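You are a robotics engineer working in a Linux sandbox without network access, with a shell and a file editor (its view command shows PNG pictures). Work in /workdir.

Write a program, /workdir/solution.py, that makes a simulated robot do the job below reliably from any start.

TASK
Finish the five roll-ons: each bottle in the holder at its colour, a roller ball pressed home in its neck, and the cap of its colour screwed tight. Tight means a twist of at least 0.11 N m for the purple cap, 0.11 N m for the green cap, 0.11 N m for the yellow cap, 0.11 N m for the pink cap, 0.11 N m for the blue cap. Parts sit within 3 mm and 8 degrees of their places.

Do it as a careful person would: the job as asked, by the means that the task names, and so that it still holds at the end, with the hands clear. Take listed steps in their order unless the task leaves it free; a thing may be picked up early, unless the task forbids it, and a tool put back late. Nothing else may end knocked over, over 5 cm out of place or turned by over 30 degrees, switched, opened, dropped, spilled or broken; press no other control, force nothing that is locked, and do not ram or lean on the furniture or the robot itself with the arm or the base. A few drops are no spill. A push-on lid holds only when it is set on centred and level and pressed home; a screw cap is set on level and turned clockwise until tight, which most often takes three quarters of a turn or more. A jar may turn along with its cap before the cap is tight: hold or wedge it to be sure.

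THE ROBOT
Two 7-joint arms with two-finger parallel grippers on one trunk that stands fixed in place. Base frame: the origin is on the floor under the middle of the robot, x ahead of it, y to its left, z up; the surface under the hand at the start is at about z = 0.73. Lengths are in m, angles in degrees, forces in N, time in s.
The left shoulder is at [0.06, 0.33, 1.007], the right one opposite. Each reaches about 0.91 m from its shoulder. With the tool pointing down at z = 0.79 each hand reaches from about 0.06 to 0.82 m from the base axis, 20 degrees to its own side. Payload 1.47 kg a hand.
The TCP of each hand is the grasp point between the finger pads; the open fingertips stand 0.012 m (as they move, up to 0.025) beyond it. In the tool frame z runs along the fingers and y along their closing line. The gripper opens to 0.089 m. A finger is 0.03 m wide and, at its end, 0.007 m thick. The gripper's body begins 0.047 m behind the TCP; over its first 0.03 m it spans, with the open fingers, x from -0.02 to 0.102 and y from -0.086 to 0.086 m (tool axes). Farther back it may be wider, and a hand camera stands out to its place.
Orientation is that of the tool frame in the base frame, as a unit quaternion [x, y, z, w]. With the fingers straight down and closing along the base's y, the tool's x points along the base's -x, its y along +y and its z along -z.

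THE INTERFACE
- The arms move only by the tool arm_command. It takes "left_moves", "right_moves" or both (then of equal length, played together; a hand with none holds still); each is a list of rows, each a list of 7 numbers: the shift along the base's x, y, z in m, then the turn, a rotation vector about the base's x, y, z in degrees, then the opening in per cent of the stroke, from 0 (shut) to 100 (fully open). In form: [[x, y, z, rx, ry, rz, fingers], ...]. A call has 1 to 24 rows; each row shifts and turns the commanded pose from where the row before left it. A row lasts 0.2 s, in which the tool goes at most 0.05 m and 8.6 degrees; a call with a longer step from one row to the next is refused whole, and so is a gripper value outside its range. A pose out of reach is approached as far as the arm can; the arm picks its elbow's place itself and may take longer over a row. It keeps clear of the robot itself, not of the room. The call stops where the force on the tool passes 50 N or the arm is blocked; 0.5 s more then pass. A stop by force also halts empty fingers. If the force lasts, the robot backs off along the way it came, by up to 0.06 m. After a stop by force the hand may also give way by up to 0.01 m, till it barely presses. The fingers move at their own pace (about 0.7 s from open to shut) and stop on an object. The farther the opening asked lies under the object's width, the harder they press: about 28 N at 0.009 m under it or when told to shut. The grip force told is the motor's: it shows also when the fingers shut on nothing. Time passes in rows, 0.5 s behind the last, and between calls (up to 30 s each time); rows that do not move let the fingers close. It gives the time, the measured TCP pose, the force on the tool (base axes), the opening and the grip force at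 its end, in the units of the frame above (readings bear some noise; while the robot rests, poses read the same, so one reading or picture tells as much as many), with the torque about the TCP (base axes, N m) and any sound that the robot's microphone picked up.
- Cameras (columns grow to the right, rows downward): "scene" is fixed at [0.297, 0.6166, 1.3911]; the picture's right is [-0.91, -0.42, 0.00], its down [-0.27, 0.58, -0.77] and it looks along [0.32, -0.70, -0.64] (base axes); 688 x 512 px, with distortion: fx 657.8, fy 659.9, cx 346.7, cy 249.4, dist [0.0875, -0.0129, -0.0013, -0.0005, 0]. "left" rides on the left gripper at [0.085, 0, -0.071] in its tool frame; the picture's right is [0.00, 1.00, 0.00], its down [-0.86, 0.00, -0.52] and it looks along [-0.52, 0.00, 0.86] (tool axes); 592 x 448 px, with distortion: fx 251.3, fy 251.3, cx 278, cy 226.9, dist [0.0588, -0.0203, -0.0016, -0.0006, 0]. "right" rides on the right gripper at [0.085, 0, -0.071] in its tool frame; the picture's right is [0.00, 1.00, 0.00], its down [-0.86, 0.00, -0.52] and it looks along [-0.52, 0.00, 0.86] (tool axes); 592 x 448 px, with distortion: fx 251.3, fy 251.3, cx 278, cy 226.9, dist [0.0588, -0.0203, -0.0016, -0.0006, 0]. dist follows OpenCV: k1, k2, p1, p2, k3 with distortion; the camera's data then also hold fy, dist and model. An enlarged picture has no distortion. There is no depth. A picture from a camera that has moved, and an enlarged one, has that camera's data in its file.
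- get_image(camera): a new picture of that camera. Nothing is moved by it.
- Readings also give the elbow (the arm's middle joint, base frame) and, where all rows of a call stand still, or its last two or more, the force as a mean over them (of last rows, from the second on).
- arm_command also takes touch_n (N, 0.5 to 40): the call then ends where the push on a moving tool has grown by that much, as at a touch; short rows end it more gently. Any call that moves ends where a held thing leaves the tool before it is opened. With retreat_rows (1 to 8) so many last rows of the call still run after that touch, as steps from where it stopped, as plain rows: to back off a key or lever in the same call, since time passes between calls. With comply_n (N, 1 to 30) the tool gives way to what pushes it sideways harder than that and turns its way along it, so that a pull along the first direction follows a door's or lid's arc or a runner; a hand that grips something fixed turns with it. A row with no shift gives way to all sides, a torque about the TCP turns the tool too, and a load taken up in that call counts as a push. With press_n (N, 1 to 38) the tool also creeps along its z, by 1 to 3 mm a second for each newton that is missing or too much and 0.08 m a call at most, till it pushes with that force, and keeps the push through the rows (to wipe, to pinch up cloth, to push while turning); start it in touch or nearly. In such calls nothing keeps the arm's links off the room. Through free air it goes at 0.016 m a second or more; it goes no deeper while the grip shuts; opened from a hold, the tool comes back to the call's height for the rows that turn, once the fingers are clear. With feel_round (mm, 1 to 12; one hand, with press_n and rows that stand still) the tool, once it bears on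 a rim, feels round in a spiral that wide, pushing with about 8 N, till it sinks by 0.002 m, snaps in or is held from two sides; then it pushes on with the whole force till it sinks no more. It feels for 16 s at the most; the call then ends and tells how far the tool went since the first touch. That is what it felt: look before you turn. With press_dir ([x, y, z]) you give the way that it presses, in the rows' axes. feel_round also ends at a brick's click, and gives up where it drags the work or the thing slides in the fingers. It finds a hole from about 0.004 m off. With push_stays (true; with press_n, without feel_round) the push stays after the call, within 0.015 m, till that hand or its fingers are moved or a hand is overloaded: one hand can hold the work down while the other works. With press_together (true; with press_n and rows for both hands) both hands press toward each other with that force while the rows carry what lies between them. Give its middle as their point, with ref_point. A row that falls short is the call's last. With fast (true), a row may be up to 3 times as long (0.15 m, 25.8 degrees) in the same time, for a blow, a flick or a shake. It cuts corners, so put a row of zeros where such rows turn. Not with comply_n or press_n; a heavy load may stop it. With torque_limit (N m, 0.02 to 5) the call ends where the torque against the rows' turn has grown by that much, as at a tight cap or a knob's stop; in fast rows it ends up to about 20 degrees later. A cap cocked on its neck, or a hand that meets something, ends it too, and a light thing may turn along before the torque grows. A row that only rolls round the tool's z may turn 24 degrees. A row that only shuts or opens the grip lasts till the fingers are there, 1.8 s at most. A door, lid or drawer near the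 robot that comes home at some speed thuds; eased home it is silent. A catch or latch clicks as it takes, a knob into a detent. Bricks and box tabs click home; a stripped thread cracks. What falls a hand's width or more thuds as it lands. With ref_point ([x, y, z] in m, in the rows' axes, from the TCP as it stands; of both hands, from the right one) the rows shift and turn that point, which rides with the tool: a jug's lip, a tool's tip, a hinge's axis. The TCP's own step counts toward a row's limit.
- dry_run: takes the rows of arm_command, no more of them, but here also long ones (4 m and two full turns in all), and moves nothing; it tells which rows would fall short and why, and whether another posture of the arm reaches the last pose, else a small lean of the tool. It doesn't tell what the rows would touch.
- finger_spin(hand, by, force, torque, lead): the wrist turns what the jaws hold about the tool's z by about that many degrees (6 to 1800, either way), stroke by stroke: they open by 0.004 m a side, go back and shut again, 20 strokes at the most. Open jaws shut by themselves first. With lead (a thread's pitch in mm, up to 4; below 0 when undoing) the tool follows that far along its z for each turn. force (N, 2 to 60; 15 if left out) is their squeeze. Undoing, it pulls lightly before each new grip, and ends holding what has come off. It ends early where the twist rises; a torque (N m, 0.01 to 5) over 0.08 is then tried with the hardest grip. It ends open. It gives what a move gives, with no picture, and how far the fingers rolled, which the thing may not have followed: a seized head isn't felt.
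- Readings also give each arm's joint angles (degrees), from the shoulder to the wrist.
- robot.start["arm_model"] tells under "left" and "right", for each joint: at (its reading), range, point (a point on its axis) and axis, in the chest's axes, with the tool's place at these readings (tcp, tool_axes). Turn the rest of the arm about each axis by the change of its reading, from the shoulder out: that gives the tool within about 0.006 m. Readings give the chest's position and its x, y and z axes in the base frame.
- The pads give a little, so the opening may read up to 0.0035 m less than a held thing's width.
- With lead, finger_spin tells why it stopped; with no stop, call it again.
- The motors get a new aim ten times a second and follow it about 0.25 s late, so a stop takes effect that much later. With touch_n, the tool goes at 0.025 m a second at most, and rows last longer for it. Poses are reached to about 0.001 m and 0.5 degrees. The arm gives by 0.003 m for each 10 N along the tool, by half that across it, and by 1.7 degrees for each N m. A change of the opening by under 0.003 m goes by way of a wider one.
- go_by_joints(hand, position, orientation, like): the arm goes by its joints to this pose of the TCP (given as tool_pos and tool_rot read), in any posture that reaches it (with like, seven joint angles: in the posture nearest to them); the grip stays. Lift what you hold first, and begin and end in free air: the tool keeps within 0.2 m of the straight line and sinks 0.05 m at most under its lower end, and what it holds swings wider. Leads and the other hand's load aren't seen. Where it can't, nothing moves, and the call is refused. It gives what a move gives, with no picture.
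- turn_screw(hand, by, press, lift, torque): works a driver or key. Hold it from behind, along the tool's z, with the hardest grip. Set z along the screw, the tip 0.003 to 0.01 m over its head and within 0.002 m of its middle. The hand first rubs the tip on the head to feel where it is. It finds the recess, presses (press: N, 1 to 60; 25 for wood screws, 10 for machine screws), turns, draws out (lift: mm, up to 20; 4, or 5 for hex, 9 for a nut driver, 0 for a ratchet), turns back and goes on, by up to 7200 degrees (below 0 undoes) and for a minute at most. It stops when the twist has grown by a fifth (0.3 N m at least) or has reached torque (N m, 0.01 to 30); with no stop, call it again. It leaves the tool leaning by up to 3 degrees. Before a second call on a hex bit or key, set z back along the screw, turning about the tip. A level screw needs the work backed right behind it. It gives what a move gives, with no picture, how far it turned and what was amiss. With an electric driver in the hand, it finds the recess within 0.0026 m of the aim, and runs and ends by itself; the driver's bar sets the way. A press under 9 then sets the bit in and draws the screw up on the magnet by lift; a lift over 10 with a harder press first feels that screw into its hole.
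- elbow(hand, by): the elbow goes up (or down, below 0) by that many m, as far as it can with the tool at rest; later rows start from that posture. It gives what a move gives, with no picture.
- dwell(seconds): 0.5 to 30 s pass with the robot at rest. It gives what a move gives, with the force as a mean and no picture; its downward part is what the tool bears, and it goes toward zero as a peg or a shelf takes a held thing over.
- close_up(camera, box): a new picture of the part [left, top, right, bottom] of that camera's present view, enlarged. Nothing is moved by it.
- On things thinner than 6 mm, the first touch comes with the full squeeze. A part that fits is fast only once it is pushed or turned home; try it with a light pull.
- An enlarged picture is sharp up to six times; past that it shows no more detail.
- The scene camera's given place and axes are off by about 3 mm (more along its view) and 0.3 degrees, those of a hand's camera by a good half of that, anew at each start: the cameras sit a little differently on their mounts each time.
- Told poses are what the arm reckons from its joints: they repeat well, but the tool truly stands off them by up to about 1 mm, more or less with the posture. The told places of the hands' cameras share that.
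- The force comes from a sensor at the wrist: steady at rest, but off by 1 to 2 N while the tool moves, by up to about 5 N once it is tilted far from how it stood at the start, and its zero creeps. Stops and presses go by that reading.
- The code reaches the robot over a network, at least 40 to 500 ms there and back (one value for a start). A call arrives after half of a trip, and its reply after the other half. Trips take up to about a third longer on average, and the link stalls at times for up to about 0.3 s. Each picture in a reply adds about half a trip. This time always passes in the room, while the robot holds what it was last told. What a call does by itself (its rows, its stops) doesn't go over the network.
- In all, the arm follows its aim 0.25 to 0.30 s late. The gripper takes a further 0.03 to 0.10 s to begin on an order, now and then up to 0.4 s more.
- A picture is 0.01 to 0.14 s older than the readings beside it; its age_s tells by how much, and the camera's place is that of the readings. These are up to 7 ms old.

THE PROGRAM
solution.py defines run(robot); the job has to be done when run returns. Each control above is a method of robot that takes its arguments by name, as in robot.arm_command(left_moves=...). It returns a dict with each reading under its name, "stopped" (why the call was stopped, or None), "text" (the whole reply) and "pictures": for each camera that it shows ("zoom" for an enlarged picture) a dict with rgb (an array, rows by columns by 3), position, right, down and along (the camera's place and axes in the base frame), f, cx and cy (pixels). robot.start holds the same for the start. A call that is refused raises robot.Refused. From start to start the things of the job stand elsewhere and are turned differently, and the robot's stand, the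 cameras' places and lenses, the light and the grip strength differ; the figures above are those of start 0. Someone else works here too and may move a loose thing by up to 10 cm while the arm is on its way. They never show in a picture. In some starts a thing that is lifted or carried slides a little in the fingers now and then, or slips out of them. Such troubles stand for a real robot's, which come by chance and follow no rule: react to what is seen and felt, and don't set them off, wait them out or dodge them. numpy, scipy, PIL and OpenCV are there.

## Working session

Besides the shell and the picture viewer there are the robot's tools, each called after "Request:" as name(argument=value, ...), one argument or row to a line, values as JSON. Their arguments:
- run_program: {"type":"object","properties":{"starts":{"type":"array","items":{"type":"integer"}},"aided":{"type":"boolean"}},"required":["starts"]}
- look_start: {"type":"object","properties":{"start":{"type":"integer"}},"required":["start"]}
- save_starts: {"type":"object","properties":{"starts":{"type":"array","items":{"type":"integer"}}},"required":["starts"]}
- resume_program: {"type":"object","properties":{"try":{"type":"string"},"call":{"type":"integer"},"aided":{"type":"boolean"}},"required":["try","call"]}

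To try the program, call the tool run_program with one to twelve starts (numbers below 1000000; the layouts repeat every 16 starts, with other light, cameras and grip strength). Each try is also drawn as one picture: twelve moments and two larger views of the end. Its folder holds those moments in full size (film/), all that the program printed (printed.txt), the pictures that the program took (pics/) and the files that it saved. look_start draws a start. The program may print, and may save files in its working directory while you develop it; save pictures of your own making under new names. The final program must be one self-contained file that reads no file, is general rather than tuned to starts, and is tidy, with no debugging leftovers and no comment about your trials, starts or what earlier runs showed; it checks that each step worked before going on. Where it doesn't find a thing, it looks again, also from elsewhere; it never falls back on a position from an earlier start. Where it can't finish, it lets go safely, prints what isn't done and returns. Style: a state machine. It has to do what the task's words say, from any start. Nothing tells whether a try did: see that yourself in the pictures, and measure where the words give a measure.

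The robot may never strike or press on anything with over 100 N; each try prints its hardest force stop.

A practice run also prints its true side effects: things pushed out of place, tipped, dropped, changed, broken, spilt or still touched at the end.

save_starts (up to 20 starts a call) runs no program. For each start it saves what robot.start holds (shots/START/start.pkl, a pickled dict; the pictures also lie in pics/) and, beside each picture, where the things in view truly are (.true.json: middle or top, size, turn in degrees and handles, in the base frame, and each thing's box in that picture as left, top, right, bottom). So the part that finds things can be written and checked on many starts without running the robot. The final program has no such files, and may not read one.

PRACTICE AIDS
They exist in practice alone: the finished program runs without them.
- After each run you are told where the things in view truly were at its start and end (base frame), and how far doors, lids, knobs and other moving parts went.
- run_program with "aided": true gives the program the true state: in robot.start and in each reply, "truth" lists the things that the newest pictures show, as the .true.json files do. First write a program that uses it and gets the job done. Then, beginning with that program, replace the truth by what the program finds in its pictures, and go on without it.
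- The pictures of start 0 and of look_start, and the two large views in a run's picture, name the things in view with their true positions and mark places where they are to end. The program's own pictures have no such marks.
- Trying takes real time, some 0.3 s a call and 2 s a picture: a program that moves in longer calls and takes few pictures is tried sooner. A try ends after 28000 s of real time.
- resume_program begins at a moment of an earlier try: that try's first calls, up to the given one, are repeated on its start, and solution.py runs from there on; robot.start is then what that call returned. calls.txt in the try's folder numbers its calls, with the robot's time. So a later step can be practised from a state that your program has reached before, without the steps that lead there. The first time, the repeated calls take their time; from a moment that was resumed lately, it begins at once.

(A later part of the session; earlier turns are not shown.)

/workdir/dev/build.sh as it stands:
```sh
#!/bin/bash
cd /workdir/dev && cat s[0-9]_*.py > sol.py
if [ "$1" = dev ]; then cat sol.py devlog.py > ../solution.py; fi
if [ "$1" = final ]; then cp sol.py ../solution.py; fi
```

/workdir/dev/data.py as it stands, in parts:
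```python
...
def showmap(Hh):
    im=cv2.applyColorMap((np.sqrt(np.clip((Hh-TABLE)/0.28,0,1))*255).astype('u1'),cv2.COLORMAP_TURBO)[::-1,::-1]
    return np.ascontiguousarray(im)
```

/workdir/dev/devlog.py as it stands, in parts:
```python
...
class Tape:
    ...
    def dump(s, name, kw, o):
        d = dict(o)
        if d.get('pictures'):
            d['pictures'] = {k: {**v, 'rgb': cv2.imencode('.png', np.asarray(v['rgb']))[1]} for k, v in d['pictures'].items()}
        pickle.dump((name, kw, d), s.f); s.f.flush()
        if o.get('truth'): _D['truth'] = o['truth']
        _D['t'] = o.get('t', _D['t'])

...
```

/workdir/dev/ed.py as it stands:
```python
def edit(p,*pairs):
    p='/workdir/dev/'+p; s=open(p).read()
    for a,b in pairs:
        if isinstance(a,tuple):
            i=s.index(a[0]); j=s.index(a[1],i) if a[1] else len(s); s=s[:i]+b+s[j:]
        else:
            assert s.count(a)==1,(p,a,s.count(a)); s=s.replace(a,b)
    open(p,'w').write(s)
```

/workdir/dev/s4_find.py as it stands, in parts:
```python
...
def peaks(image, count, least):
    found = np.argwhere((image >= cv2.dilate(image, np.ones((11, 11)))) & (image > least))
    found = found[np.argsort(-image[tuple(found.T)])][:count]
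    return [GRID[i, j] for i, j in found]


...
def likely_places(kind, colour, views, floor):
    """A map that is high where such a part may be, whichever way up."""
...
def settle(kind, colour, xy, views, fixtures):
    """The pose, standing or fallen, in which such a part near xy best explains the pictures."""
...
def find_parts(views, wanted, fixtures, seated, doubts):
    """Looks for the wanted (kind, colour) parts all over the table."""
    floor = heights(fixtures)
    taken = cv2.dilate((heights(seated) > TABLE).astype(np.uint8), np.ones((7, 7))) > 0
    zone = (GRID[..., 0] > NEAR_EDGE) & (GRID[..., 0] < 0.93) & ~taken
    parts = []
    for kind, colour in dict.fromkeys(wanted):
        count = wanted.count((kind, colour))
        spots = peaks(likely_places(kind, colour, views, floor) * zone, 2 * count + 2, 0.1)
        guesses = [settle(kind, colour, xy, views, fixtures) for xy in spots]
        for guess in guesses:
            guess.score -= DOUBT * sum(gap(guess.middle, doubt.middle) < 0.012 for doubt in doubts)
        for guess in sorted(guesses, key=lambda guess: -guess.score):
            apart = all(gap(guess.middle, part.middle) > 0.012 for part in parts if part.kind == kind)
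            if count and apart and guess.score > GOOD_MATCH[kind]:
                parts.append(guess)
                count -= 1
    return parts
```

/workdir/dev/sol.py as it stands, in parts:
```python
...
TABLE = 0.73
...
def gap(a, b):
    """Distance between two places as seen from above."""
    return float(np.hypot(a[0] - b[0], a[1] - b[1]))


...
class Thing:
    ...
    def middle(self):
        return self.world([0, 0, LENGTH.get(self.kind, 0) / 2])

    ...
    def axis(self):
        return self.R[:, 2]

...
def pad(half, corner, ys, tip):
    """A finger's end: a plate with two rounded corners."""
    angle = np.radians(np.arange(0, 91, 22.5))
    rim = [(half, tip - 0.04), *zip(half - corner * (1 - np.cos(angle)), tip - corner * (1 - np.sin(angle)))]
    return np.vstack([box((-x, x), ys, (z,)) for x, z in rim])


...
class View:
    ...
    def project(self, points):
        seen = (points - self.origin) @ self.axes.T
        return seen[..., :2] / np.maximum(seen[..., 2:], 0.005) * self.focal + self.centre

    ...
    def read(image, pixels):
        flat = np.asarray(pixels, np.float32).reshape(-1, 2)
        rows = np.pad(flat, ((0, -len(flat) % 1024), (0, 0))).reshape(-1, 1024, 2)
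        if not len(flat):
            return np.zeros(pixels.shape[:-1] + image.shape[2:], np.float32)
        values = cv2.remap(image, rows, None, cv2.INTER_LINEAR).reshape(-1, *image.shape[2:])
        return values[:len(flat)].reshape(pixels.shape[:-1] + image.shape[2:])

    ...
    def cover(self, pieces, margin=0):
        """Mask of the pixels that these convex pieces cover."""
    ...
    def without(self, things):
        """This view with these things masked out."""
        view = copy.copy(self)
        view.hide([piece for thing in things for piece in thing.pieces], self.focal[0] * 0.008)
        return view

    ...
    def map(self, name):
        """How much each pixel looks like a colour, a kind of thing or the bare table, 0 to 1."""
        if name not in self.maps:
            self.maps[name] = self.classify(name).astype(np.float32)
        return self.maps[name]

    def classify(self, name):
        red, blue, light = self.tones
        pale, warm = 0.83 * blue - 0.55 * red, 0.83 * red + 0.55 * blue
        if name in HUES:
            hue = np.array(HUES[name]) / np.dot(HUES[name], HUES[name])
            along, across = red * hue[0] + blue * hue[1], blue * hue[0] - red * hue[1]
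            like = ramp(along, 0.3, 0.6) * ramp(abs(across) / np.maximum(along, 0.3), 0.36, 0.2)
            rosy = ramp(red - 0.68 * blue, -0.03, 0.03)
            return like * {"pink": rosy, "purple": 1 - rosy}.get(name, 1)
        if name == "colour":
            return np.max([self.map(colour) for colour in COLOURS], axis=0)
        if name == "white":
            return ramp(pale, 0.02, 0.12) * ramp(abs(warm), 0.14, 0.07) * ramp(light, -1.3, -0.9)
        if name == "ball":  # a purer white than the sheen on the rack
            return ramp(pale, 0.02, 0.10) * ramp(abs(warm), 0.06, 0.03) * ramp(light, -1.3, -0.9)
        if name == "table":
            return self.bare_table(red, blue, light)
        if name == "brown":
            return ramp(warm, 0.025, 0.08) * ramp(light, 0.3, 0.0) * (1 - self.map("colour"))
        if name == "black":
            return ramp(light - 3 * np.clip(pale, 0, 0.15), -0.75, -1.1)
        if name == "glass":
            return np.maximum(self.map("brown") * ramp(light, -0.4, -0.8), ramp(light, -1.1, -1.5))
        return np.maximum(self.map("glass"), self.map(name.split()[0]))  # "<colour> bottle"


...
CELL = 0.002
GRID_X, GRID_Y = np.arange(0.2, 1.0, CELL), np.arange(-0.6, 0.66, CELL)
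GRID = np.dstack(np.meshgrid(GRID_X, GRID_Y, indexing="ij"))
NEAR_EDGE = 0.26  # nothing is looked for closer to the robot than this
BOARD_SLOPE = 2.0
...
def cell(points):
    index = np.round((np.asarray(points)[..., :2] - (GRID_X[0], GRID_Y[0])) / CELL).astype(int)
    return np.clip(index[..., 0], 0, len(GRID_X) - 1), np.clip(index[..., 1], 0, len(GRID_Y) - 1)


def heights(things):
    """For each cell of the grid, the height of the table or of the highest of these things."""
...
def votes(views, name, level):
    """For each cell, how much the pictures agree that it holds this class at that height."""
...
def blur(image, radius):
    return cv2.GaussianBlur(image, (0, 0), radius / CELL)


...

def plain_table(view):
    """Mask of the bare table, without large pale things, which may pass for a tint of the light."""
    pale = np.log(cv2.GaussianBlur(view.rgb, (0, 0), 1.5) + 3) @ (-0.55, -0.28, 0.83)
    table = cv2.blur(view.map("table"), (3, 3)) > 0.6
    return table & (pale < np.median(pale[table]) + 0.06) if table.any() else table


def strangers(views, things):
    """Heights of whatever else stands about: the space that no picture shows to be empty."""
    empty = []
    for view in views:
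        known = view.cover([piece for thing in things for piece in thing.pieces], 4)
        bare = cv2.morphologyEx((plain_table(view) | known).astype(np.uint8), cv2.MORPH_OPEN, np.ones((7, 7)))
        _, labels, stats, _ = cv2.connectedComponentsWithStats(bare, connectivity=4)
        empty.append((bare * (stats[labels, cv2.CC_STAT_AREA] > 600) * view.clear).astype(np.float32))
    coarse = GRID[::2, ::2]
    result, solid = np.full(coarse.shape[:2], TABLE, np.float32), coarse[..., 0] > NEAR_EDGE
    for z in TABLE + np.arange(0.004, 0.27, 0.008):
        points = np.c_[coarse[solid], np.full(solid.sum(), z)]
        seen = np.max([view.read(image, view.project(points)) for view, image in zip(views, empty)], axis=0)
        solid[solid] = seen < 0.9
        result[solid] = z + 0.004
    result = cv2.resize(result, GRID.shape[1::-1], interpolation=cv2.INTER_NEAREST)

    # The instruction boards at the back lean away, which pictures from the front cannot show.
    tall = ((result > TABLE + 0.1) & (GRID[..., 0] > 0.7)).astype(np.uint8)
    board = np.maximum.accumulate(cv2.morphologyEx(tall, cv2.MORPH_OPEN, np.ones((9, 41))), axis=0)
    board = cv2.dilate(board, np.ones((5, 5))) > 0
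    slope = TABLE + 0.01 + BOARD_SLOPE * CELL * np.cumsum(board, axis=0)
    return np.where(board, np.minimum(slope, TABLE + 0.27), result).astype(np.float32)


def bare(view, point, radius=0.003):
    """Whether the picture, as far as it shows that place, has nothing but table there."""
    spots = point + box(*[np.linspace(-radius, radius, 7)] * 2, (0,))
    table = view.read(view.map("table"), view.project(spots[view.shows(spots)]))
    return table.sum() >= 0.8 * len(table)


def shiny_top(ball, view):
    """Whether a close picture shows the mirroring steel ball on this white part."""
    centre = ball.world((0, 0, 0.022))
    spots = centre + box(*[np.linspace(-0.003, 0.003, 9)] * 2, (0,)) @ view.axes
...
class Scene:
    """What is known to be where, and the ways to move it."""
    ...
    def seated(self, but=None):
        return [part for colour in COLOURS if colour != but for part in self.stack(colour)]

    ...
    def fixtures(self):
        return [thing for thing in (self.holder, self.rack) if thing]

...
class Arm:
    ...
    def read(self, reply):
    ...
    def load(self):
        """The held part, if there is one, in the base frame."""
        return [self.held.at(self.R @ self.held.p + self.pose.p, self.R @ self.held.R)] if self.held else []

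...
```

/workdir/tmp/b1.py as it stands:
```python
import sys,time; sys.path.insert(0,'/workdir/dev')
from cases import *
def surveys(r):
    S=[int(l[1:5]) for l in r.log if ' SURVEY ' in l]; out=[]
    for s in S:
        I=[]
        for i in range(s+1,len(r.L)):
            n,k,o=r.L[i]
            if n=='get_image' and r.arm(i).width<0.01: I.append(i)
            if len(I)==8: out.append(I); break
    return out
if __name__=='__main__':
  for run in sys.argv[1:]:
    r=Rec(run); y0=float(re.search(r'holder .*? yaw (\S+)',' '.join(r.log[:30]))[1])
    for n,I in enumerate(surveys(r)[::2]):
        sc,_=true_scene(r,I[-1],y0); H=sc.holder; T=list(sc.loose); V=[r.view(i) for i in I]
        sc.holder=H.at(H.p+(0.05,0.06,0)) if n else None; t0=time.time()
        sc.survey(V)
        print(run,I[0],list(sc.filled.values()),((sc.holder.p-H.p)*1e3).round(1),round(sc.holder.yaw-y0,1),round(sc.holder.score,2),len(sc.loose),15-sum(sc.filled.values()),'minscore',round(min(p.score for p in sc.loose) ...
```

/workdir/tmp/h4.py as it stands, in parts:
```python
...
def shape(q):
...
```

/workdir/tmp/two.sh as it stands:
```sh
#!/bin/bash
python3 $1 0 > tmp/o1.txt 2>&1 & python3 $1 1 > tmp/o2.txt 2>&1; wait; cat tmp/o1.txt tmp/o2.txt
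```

View /workdir/tmp/a.png

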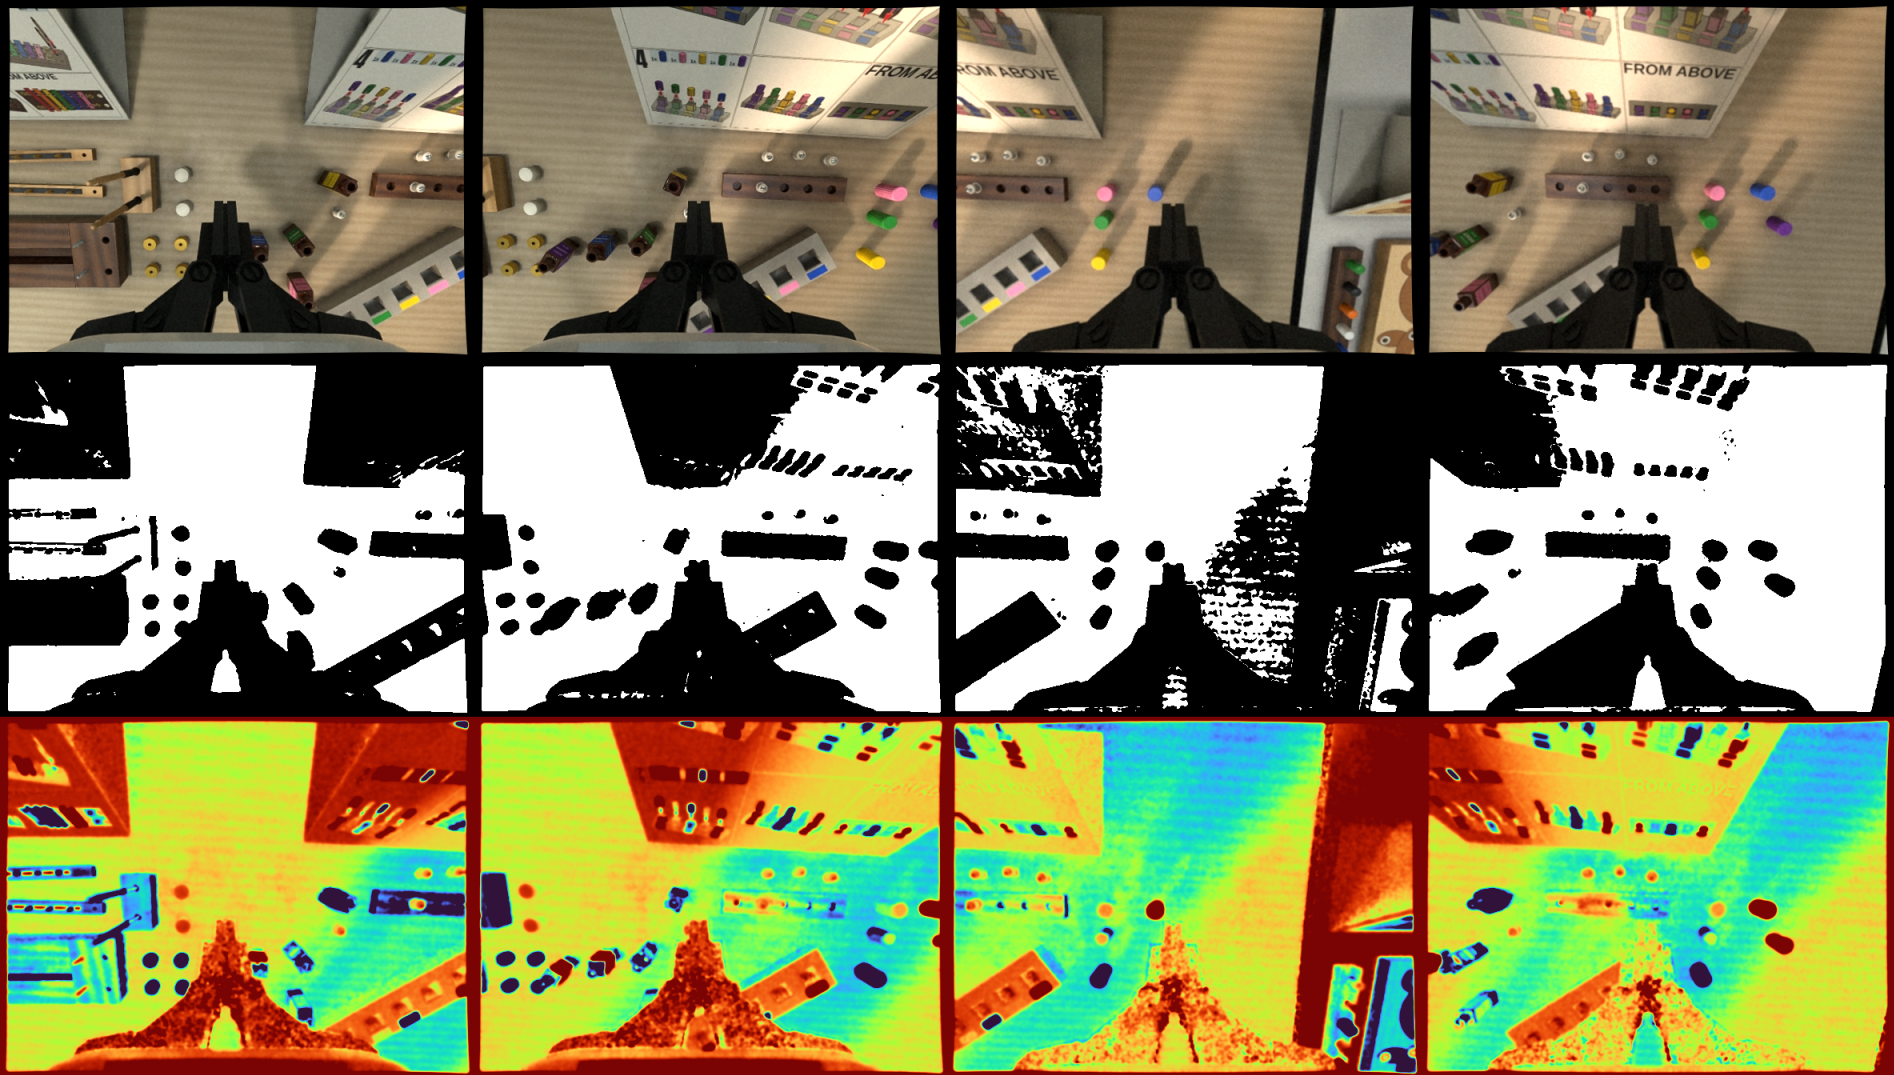

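```bash
cd /workdir/dev && cat > /tmp/e.py <<'EOF'
from ed import edit
edit('s2_view.py',
 ('''        if name == "colour":
''','''        if name == "pale":
            return np.clip(pale, -0.1, 0.1)
        if name == "colour":
'''))
edit('s4_find.py',
 (('def plain_table(view):','def bare(view'),'''def strangers(views, things):
    """Heights of whatever else stands about: the space that no picture shows to be empty."""
    empty = []
    for view in views:
        known = view.cover([piece for thing in things for piece in thing.pieces], 4)
        bare = (cv2.blur(view.map("table"), (3, 3)) > 0.6) | known
        bare = cv2.morphologyEx(bare.astype(np.uint8), cv2.MORPH_OPEN, np.ones((7, 7)))
        _, labels, stats, _ = cv2.connectedComponentsWithStats(bare, connectivity=4)
        empty.append((bare * (stats[labels, cv2.CC_STAT_AREA] > 600) * view.clear).astype(np.float32))
    coarse = GRID[::2, ::2]
    result, solid = np.full(coarse.shape[:2], TABLE, np.float32), coarse[..., 0] > NEAR_EDGE
    for z in TABLE + np.arange(0.004, 0.27, 0.008):
        points = np.c_[coarse[solid], np.full(solid.sum(), z)]
        seen = np.max([view.read(image, view.project(points)) for view, image in zip(views, empty)], axis=0)
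        solid[solid] = seen < 0.9
        result[solid] = z + 0.004
    result = cv2.resize(result, GRID.shape[1::-1], interpolation=cv2.INTER_NEAREST)
    board = boards([view.without(things) for view in views], result > TABLE + 0.1)
    slope = TABLE + 0.01 + BOARD_SLOPE * CELL * np.cumsum(board, axis=0)
    return np.where(board, np.minimum(slope, TABLE + 0.27), result).astype(np.float32)


def boards(views, tall):
    """The cells under the instruction boards, which lean away at the back.

    A board shows as something tall and wide or, in light that gives it the table's hue, by its long pale foot.
    """
    pale = cv2.blur(votes(views, "pale", TABLE), (5, 3))
    foot = np.roll(pale, -2, axis=0) - np.roll(pale, 6, axis=0) > 0.035
    found = [cv2.morphologyEx((mask & (GRID[..., 0] > 0.7)).astype(np.uint8), cv2.MORPH_OPEN, np.ones(size))
             for mask, size in ((tall, (9, 41)), (foot, (1, 61)))]
    return cv2.dilate(np.maximum.accumulate(np.maximum(*found), axis=0), np.ones((5, 5))) > 0


'''))
EOF
PYTHONPATH=. python3 /tmp/e.py && ./build.sh && cd .. && cat > tmp/g8.py <<'EOF'
import sys,time; sys.path.insert(0,'/workdir/dev'); sys.path.insert(0,'/workdir/tmp')
from b1 import *
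import sol
S=sorted(int(x[7:-4]) for x in glob.glob('tmp/sv_*.pkl'))
for s in S[int(sys.argv[1])::2]:
    V,T=pickle.load(open(f'tmp/sv_{s}.pkl','rb'))
    old,new,h,r,l=pickle.load(open(f'tmp/st_{s}.pkl','rb'))
    th=[t for t in [h,r]+l if t]
    n2=strangers(V,th); feet=boards([v.without(th) for v in V],np.zeros(old.shape,bool))
    pickle.dump((n2,feet),open(f'tmp/s2_{s}.pkl','wb'))
EOF
time tmp/two.sh tmp/g8.py; cat > tmp/g9.py <<'EOF'
import sys,time; sys.path.insert(0,'/workdir/dev'); sys.path.insert(0,'/workdir/tmp')
from b1 import *
S=sorted(int(x[7:-4]) for x in glob.glob('tmp/st_*.pkl')); ims=[]
for s in S:
    old,new,h,r,l=pickle.load(open(f'tmp/st_{s}.pkl','rb')); n2,feet=pickle.load(open(f'tmp/s2_{s}.pkl','rb'))
    k=heights([t for t in [h,r]+l if t])
    a=showmap(n2); a[(k>TABLE)[::-1,::-1]]=(255,255,255); a[((new-n2>0.02))[::-1,::-1]]=(255,0,255); a[((n2>TABLE)&~feet)[::-1,::-1]]//=2
    a=cv2.resize(a[:250],None,fx=.58,fy=.58,interpolation=cv2.INTER_AREA); cv2.putText(a,str(s),(5,135),0,.7,(255,255,255),2); ims.append(np.pad(a,((1,1),(1,1),(0,0))))
    j=cell(np.array([.9,0.]))[1]; print(s,round(GRID_X[np.argmax(feet[:,j])]-GRID_X[np.argmax((new[:,j]>TABLE)&(GRID_X>.72))],3),end='; ')
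cv2.imwrite('tmp/a.png',np.vstack([np.hstack(ims[i:i+5]) for i in range(0,30,5)]))
EOF
python3 tmp/g9.py
```

```text
0 -0.006; 1 -0.008; 2 -0.008; 3 -0.006; 4 -0.006; 5 -0.004; 6 -0.006; 7 -0.008; 8 -0.006; 9 -0.008; 10 -0.004; 11 -0.006; 12 -0.006; 13 -0.006; 14 -0.008; 15 -0.008; 16 -0.008; 17 -0.006; 18 -0.004; 19 -0.004; 20 -0.006; 21 -0.006; 22 -0.006; 23 -0.006; 24 -0.008; 25 -0.046; 26 -0.006; 27 -0.006; 30 -0.006; 31 -0.004; 
real	0m10.831s
user	0m20.300s
sys	0m0.796s
```

View /workdir/tmp/a.png

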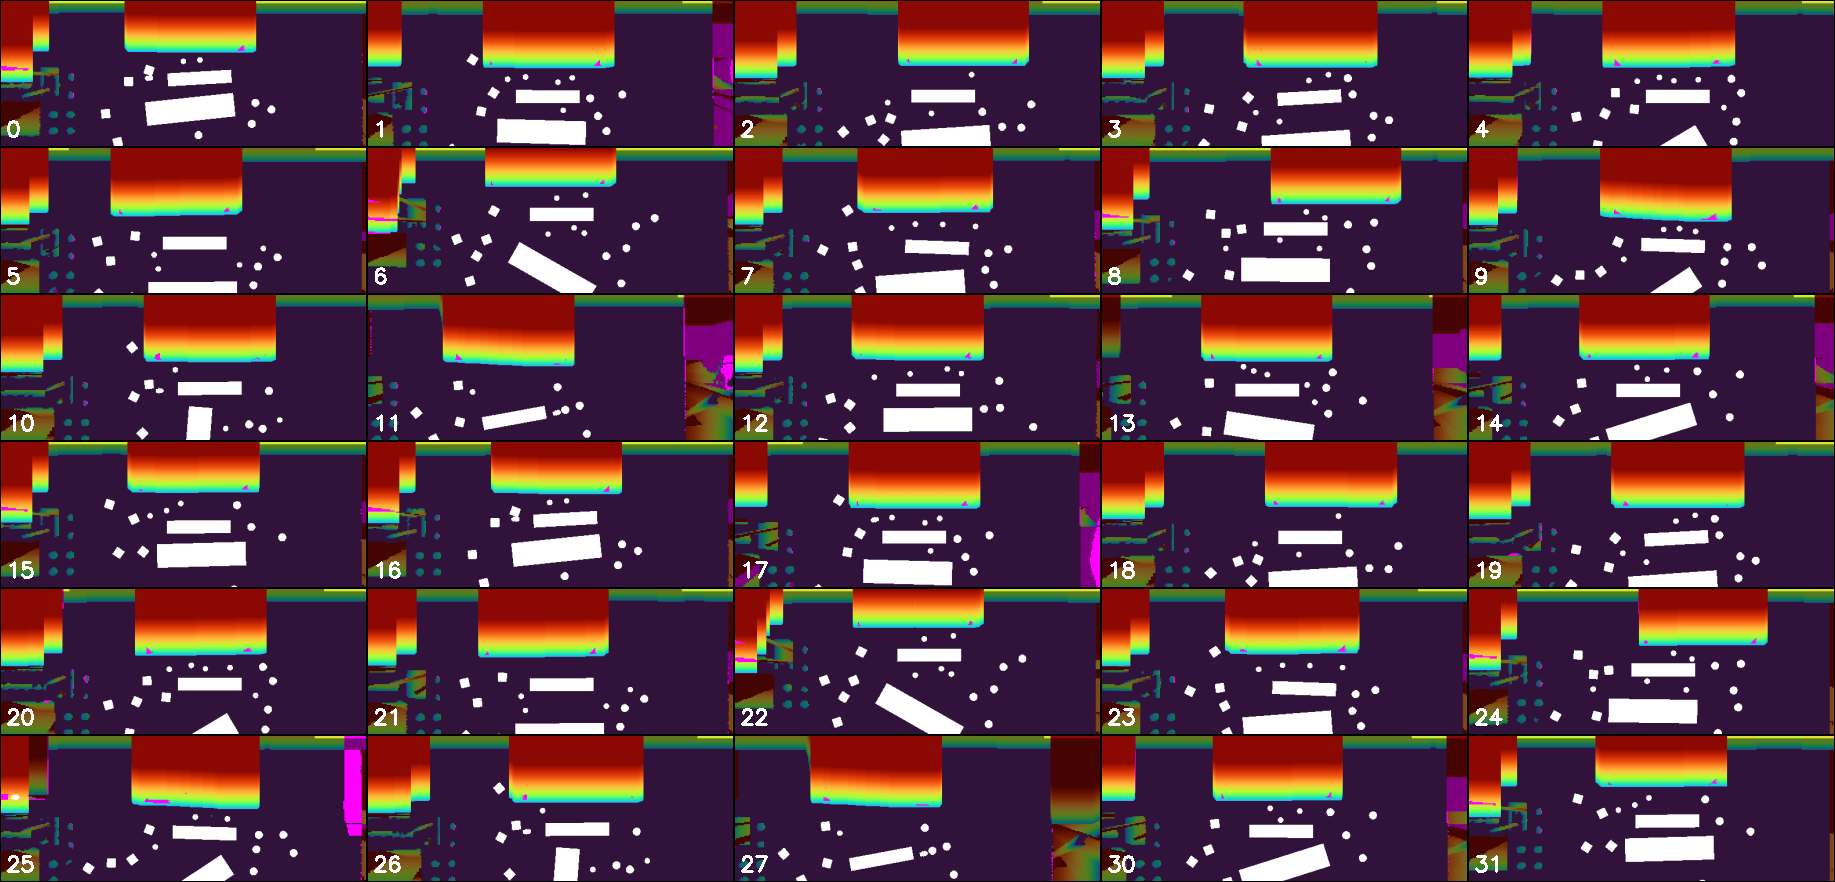

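```bash
cd /workdir/dev && cat > /tmp/e.py <<'EOF'
from ed import edit
edit('s4_find.py',
 ('foot = np.roll(pale, -2, axis=0) - np.roll(pale, 6, axis=0) > 0.035','foot = pale - np.roll(pale, 8, axis=0) > 0.035'))
EOF
PYTHONPATH=. python3 /tmp/e.py && ./build.sh && cd .. && cat > tmp/h5.py <<'EOF'
import sys,time; sys.path.insert(0,'/workdir/dev'); sys.path.insert(0,'/workdir/tmp')
from b1 import *
S=sorted(int(x[7:-4]) for x in glob.glob('tmp/sv_*.pkl'))
for s in S[int(sys.argv[1])::2]:
    V,T=pickle.load(open(f'tmp/sv_{s}.pkl','rb'))
    old,new,h,r,l=pickle.load(open(f'tmp/st_{s}.pkl','rb')); fx=[t for t in (h,r) if t]
    zone = (GRID[..., 0] > NEAR_EDGE) & (GRID[..., 0] < 0.93)
    spots=peaks(likely_places('ball',None,V,heights(fx))*zone,12,0.1)
    out=[]
    for xy in spots:
        g=settle('ball',None,xy,V,fx); true=any(gap(t['centre'],g.middle)<.006 for t in T if t['name']=='roller ball')
        out.append(f"{'T' if true else 'f'}{g.score:.2f}"+('' if true or g.score<.45 else f"({g.middle[0]:.2f},{g.middle[1]:.2f})"))
    print(s,' '.join(out),flush=True)
EOF
time tmp/two.sh tmp/h5.py
```

```text
0 T0.97 T0.98 T0.91 T0.96 T0.92 f0.62(0.67,0.42) f0.57(0.73,0.41) f0.29 f0.28 f0.63(0.84,0.62) f0.19 f0.14
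2 T0.89 T0.86 T0.88 T0.78 T0.85 f0.53(0.62,0.37) f0.55(0.68,0.37) f0.39 f0.36 f0.35 f0.35 f0.68(0.79,0.56)
4 T0.87 T0.82 T0.78 T0.86 T0.74 f0.50(0.63,0.37) f0.59(0.69,0.36) f0.38 f0.40 f0.33 f0.32 f0.34
6 T0.89 T0.84 T0.77 f0.62(0.73,0.42) T0.80 f0.61(0.79,0.42) T0.74 f0.36 f0.40 f0.25 f0.24 f0.28
8 T0.89 T0.91 T0.81 T0.78 T0.88 f0.57(0.67,0.42) f0.59(0.74,0.42) f0.31 f0.34 f0.18 f0.19 f0.62(0.84,0.62)
10 T0.98 T0.95 T0.86 T0.90 T0.76 f0.54(0.63,0.37) f0.61(0.69,0.37) f0.31 f0.31 f0.34 f0.32 f0.31
12 T0.92 T0.94 T0.89 T0.84 T0.94 f0.53(0.62,0.42) f0.62(0.68,0.42) f0.36 f0.20 f0.33 f0.69(0.79,0.61) f0.62(0.79,0.64)
14 T0.95 T0.95 T0.86 T0.93 T0.86 f0.62(0.68,0.47) f0.53(0.62,0.47) f0.22 f0.65(0.79,0.65) f0.39 f0.43 f0.47(0.79,0.56)
16 T0.85 T0.86 T0.83 T0.88 T0.77 f0.62(0.67,0.42) f0.57(0.74,0.42) f0.30 f0.39 f0.21 f0.22 f0.62(0.84,0.62)
18 T0.96 T0.94 T0.97 T0.92 T0.88 f0.52(0.62,0.37) f0.58(0.68,0.37) f0.36 f0.34 f0.33 f0.32 f0.30
20 T0.87 T0.82 T0.82 T0.82 f0.54(0.63,0.36) T0.82 f0.56(0.69,0.36) f0.60(0.79,0.65) f0.61(0.89,0.60) f0.48(0.79,0.53) f0.46(0.79,0.55) f0.47(0.79,0.50)
22 T0.89 T0.90 T0.89 T0.84 T0.81 f0.63(0.73,0.42) f0.63(0.79,0.42) f0.37 f0.27 f0.41 f0.31 f0.26
24 T0.85 T0.93 T0.88 T0.87 T0.87 f0.65(0.67,0.42) f0.64(0.74,0.42) f0.35 f0.34 f0.65(0.84,0.62) f0.25 f0.16
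26 T0.99 T0.97 T0.92 T0.91 T0.79 f0.53(0.63,0.37) f0.60(0.69,0.37) f0.37 f0.36 f0.37 f0.35 f0.35
30 T0.97 T0.96 T0.86 T0.96 T0.87 f0.64(0.69,0.47) f0.52(0.62,0.47) f0.62(0.79,0.64) f0.22 f0.19 f0.48(0.80,0.56) f0.45
1 T0.84 T0.79 T0.70 T0.73 T0.70 f0.65(0.69,0.47) f0.57(0.62,0.47) f0.61(0.79,0.64) f0.24 f0.69(0.79,0.66) f0.38 f0.46(0.79,0.24)
3 T0.97 T0.94 T0.92 T0.88 T0.92 f0.52(0.62,0.37) f0.62(0.69,0.37) f0.30 f0.32 f0.31 f0.66(0.79,0.56) f0.31
5 T0.94 T0.93 T0.99 T0.89 T0.91 f0.54(0.63,0.42) f0.61(0.68,0.42) f0.69(0.79,0.62) f0.61(0.79,0.64) f0.24 f0.32 f0.17
7 T0.95 T0.90 T0.91 T0.89 T0.87 f0.54(0.68,0.41) f0.69(0.79,0.61) f0.66(0.79,0.58) f0.37 f0.65(0.79,0.64) f0.37 f0.34
9 T0.93 T0.91 T0.82 T0.80 f0.56(0.62,0.41) f0.62(0.68,0.42) T0.78 f0.35 f0.35 f0.70(0.79,0.60) f0.23 f0.63(0.79,0.64)
11 T0.97 T0.97 T0.91 T0.96 T0.92 f0.63(0.69,0.57) f0.60(0.62,0.57) f0.64(0.66,-0.58) f0.45 f0.61(0.67,-0.60) f0.52(0.79,0.66) f0.18
13 T0.93 T0.93 T0.83 T0.81 T0.92 f0.67(0.69,0.51) f0.63(0.63,0.52) f0.52(0.37,-0.59) f0.18 f0.45(0.79,0.29) f0.44 f0.18
15 T0.96 T0.93 T0.97 T0.88 T0.96 f0.63(0.67,0.42) f0.60(0.74,0.42) f0.34 f0.25 f0.19 f0.61(0.84,0.62) f0.17
17 T0.97 T0.96 T0.90 T0.86 T0.79 f0.68(0.69,0.47) f0.59(0.62,0.47) f0.24 f0.61(0.79,0.64) f0.69(0.79,0.66) f0.18 f0.18
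19 T0.84 T0.89 T0.80 T0.73 T0.74 f0.51(0.63,0.37) f0.59(0.69,0.37) f0.30 f0.27 f0.60(0.79,0.53) f0.28 f0.65(0.79,0.57)
21 T0.83 T0.81 T0.91 T0.83 T0.80 f0.61(0.68,0.42) f0.53(0.62,0.42) f0.21 f0.38 f0.69(0.79,0.61) f0.65(0.79,0.64) f0.41
23 T0.90 T0.89 T0.88 T0.84 T0.89 f0.56(0.69,0.42) f0.43 f0.25 f0.67(0.79,0.62) f0.31 f0.31 f0.30
25 T0.82 T0.81 T0.78 f0.55(0.62,0.42) f0.60(0.68,0.42) T0.74 f0.33 f0.32 f0.27 f0.69(0.79,0.61) T0.65 f0.61(0.79,0.64)
27 T0.93 T0.99 T0.99 T0.99 T0.90 f0.66(0.69,0.57) f0.63(0.62,0.57) f0.47(0.38,-0.53) f0.54(0.79,0.66) f0.19 f0.15 f0.49(0.79,0.38)
31 T0.95 T0.90 T0.93 T0.95 T0.95 f0.62(0.67,0.42) f0.58(0.74,0.42) f0.27 f0.27 f0.62(0.84,0.62) f0.16 f0.16
real	0m21.132s
user	0m39.605s
sys	0m0.444s
```

```bash
cd /workdir/dev && cat > /tmp/e.py <<'EOF'
from ed import edit
edit('s4_find.py',
 ('''    """Looks for the wanted (kind, colour) parts all over the table."""''','''    """Looks for the wanted (kind, colour) parts all over the table; of two alike, the nearer to the holder wins."""'''),
 ('sorted(guesses, key=lambda guess: -guess.score):','sorted(guesses, key=lambda guess: 0.4 * gap(guess.middle, fixtures[0].p) - guess.score):'))
EOF
PYTHONPATH=. python3 /tmp/e.py && ./build.sh && cd .. && cat > tmp/h6.py <<'EOF'
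import sys,time; sys.path.insert(0,'/workdir/dev'); sys.path.insert(0,'/workdir/tmp')
from b1 import *
ims=[]
for n in (18,19):
    sc=Scene(); sc.holder,sc.rack,sc.loose,sc.strangers,sc.filled=pickle.load(open(f'tmp/hard_{n}.pkl','rb'))
    print([(str(p),p.middle.round(3),round(p.yaw),p.axis[2].round(1)) for p in sc.loose],sc.holder.p,sc.holder.yaw,sc.rack.p,sc.rack.yaw)
    ims.append(cv2.resize(showmap(np.maximum(sc.strangers,heights(sc.fixtures+sc.seated()+sc.loose)))[50:300,180:480],None,fx=3,fy=3,interpolation=cv2.INTER_NEAREST))
cv2.imwrite('tmp/a.png',np.hstack(ims))
EOF
python3 tmp/h6.py
```

```text
[('purple cap', array([ 0.564, -0.262,  0.748]), 0, np.float64(1.0)), ('green cap', array([ 0.618, -0.2  ,  0.748]), 0, np.float64(1.0)), ('yellow cap', array([ 0.373, -0.245,  0.748]), 0, np.float64(1.0)), ('pink cap', array([ 0.64 , -0.363,  0.748]), 0, np.float64(1.0)), ('roller ball', array([ 0.635, -0.004,  0.738]), -116, np.float64(-0.1)), ('blue cap', array([ 0.561, -0.329,  0.748]), 0, np.float64(1.0))] [ 0.52   -0.0694  0.73  ] -86.47865886516146 [ 0.6701 -0.0605  0.73  ] -89.94056384506041
[('yellow cap', array([ 0.525, -0.236,  0.743]), 94, np.float64(0.0))] [ 0.5056 -0.0449  0.73  ] -86.01208285684591 [ 0.667  -0.0553  0.73  ] -266.88063576546574
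```

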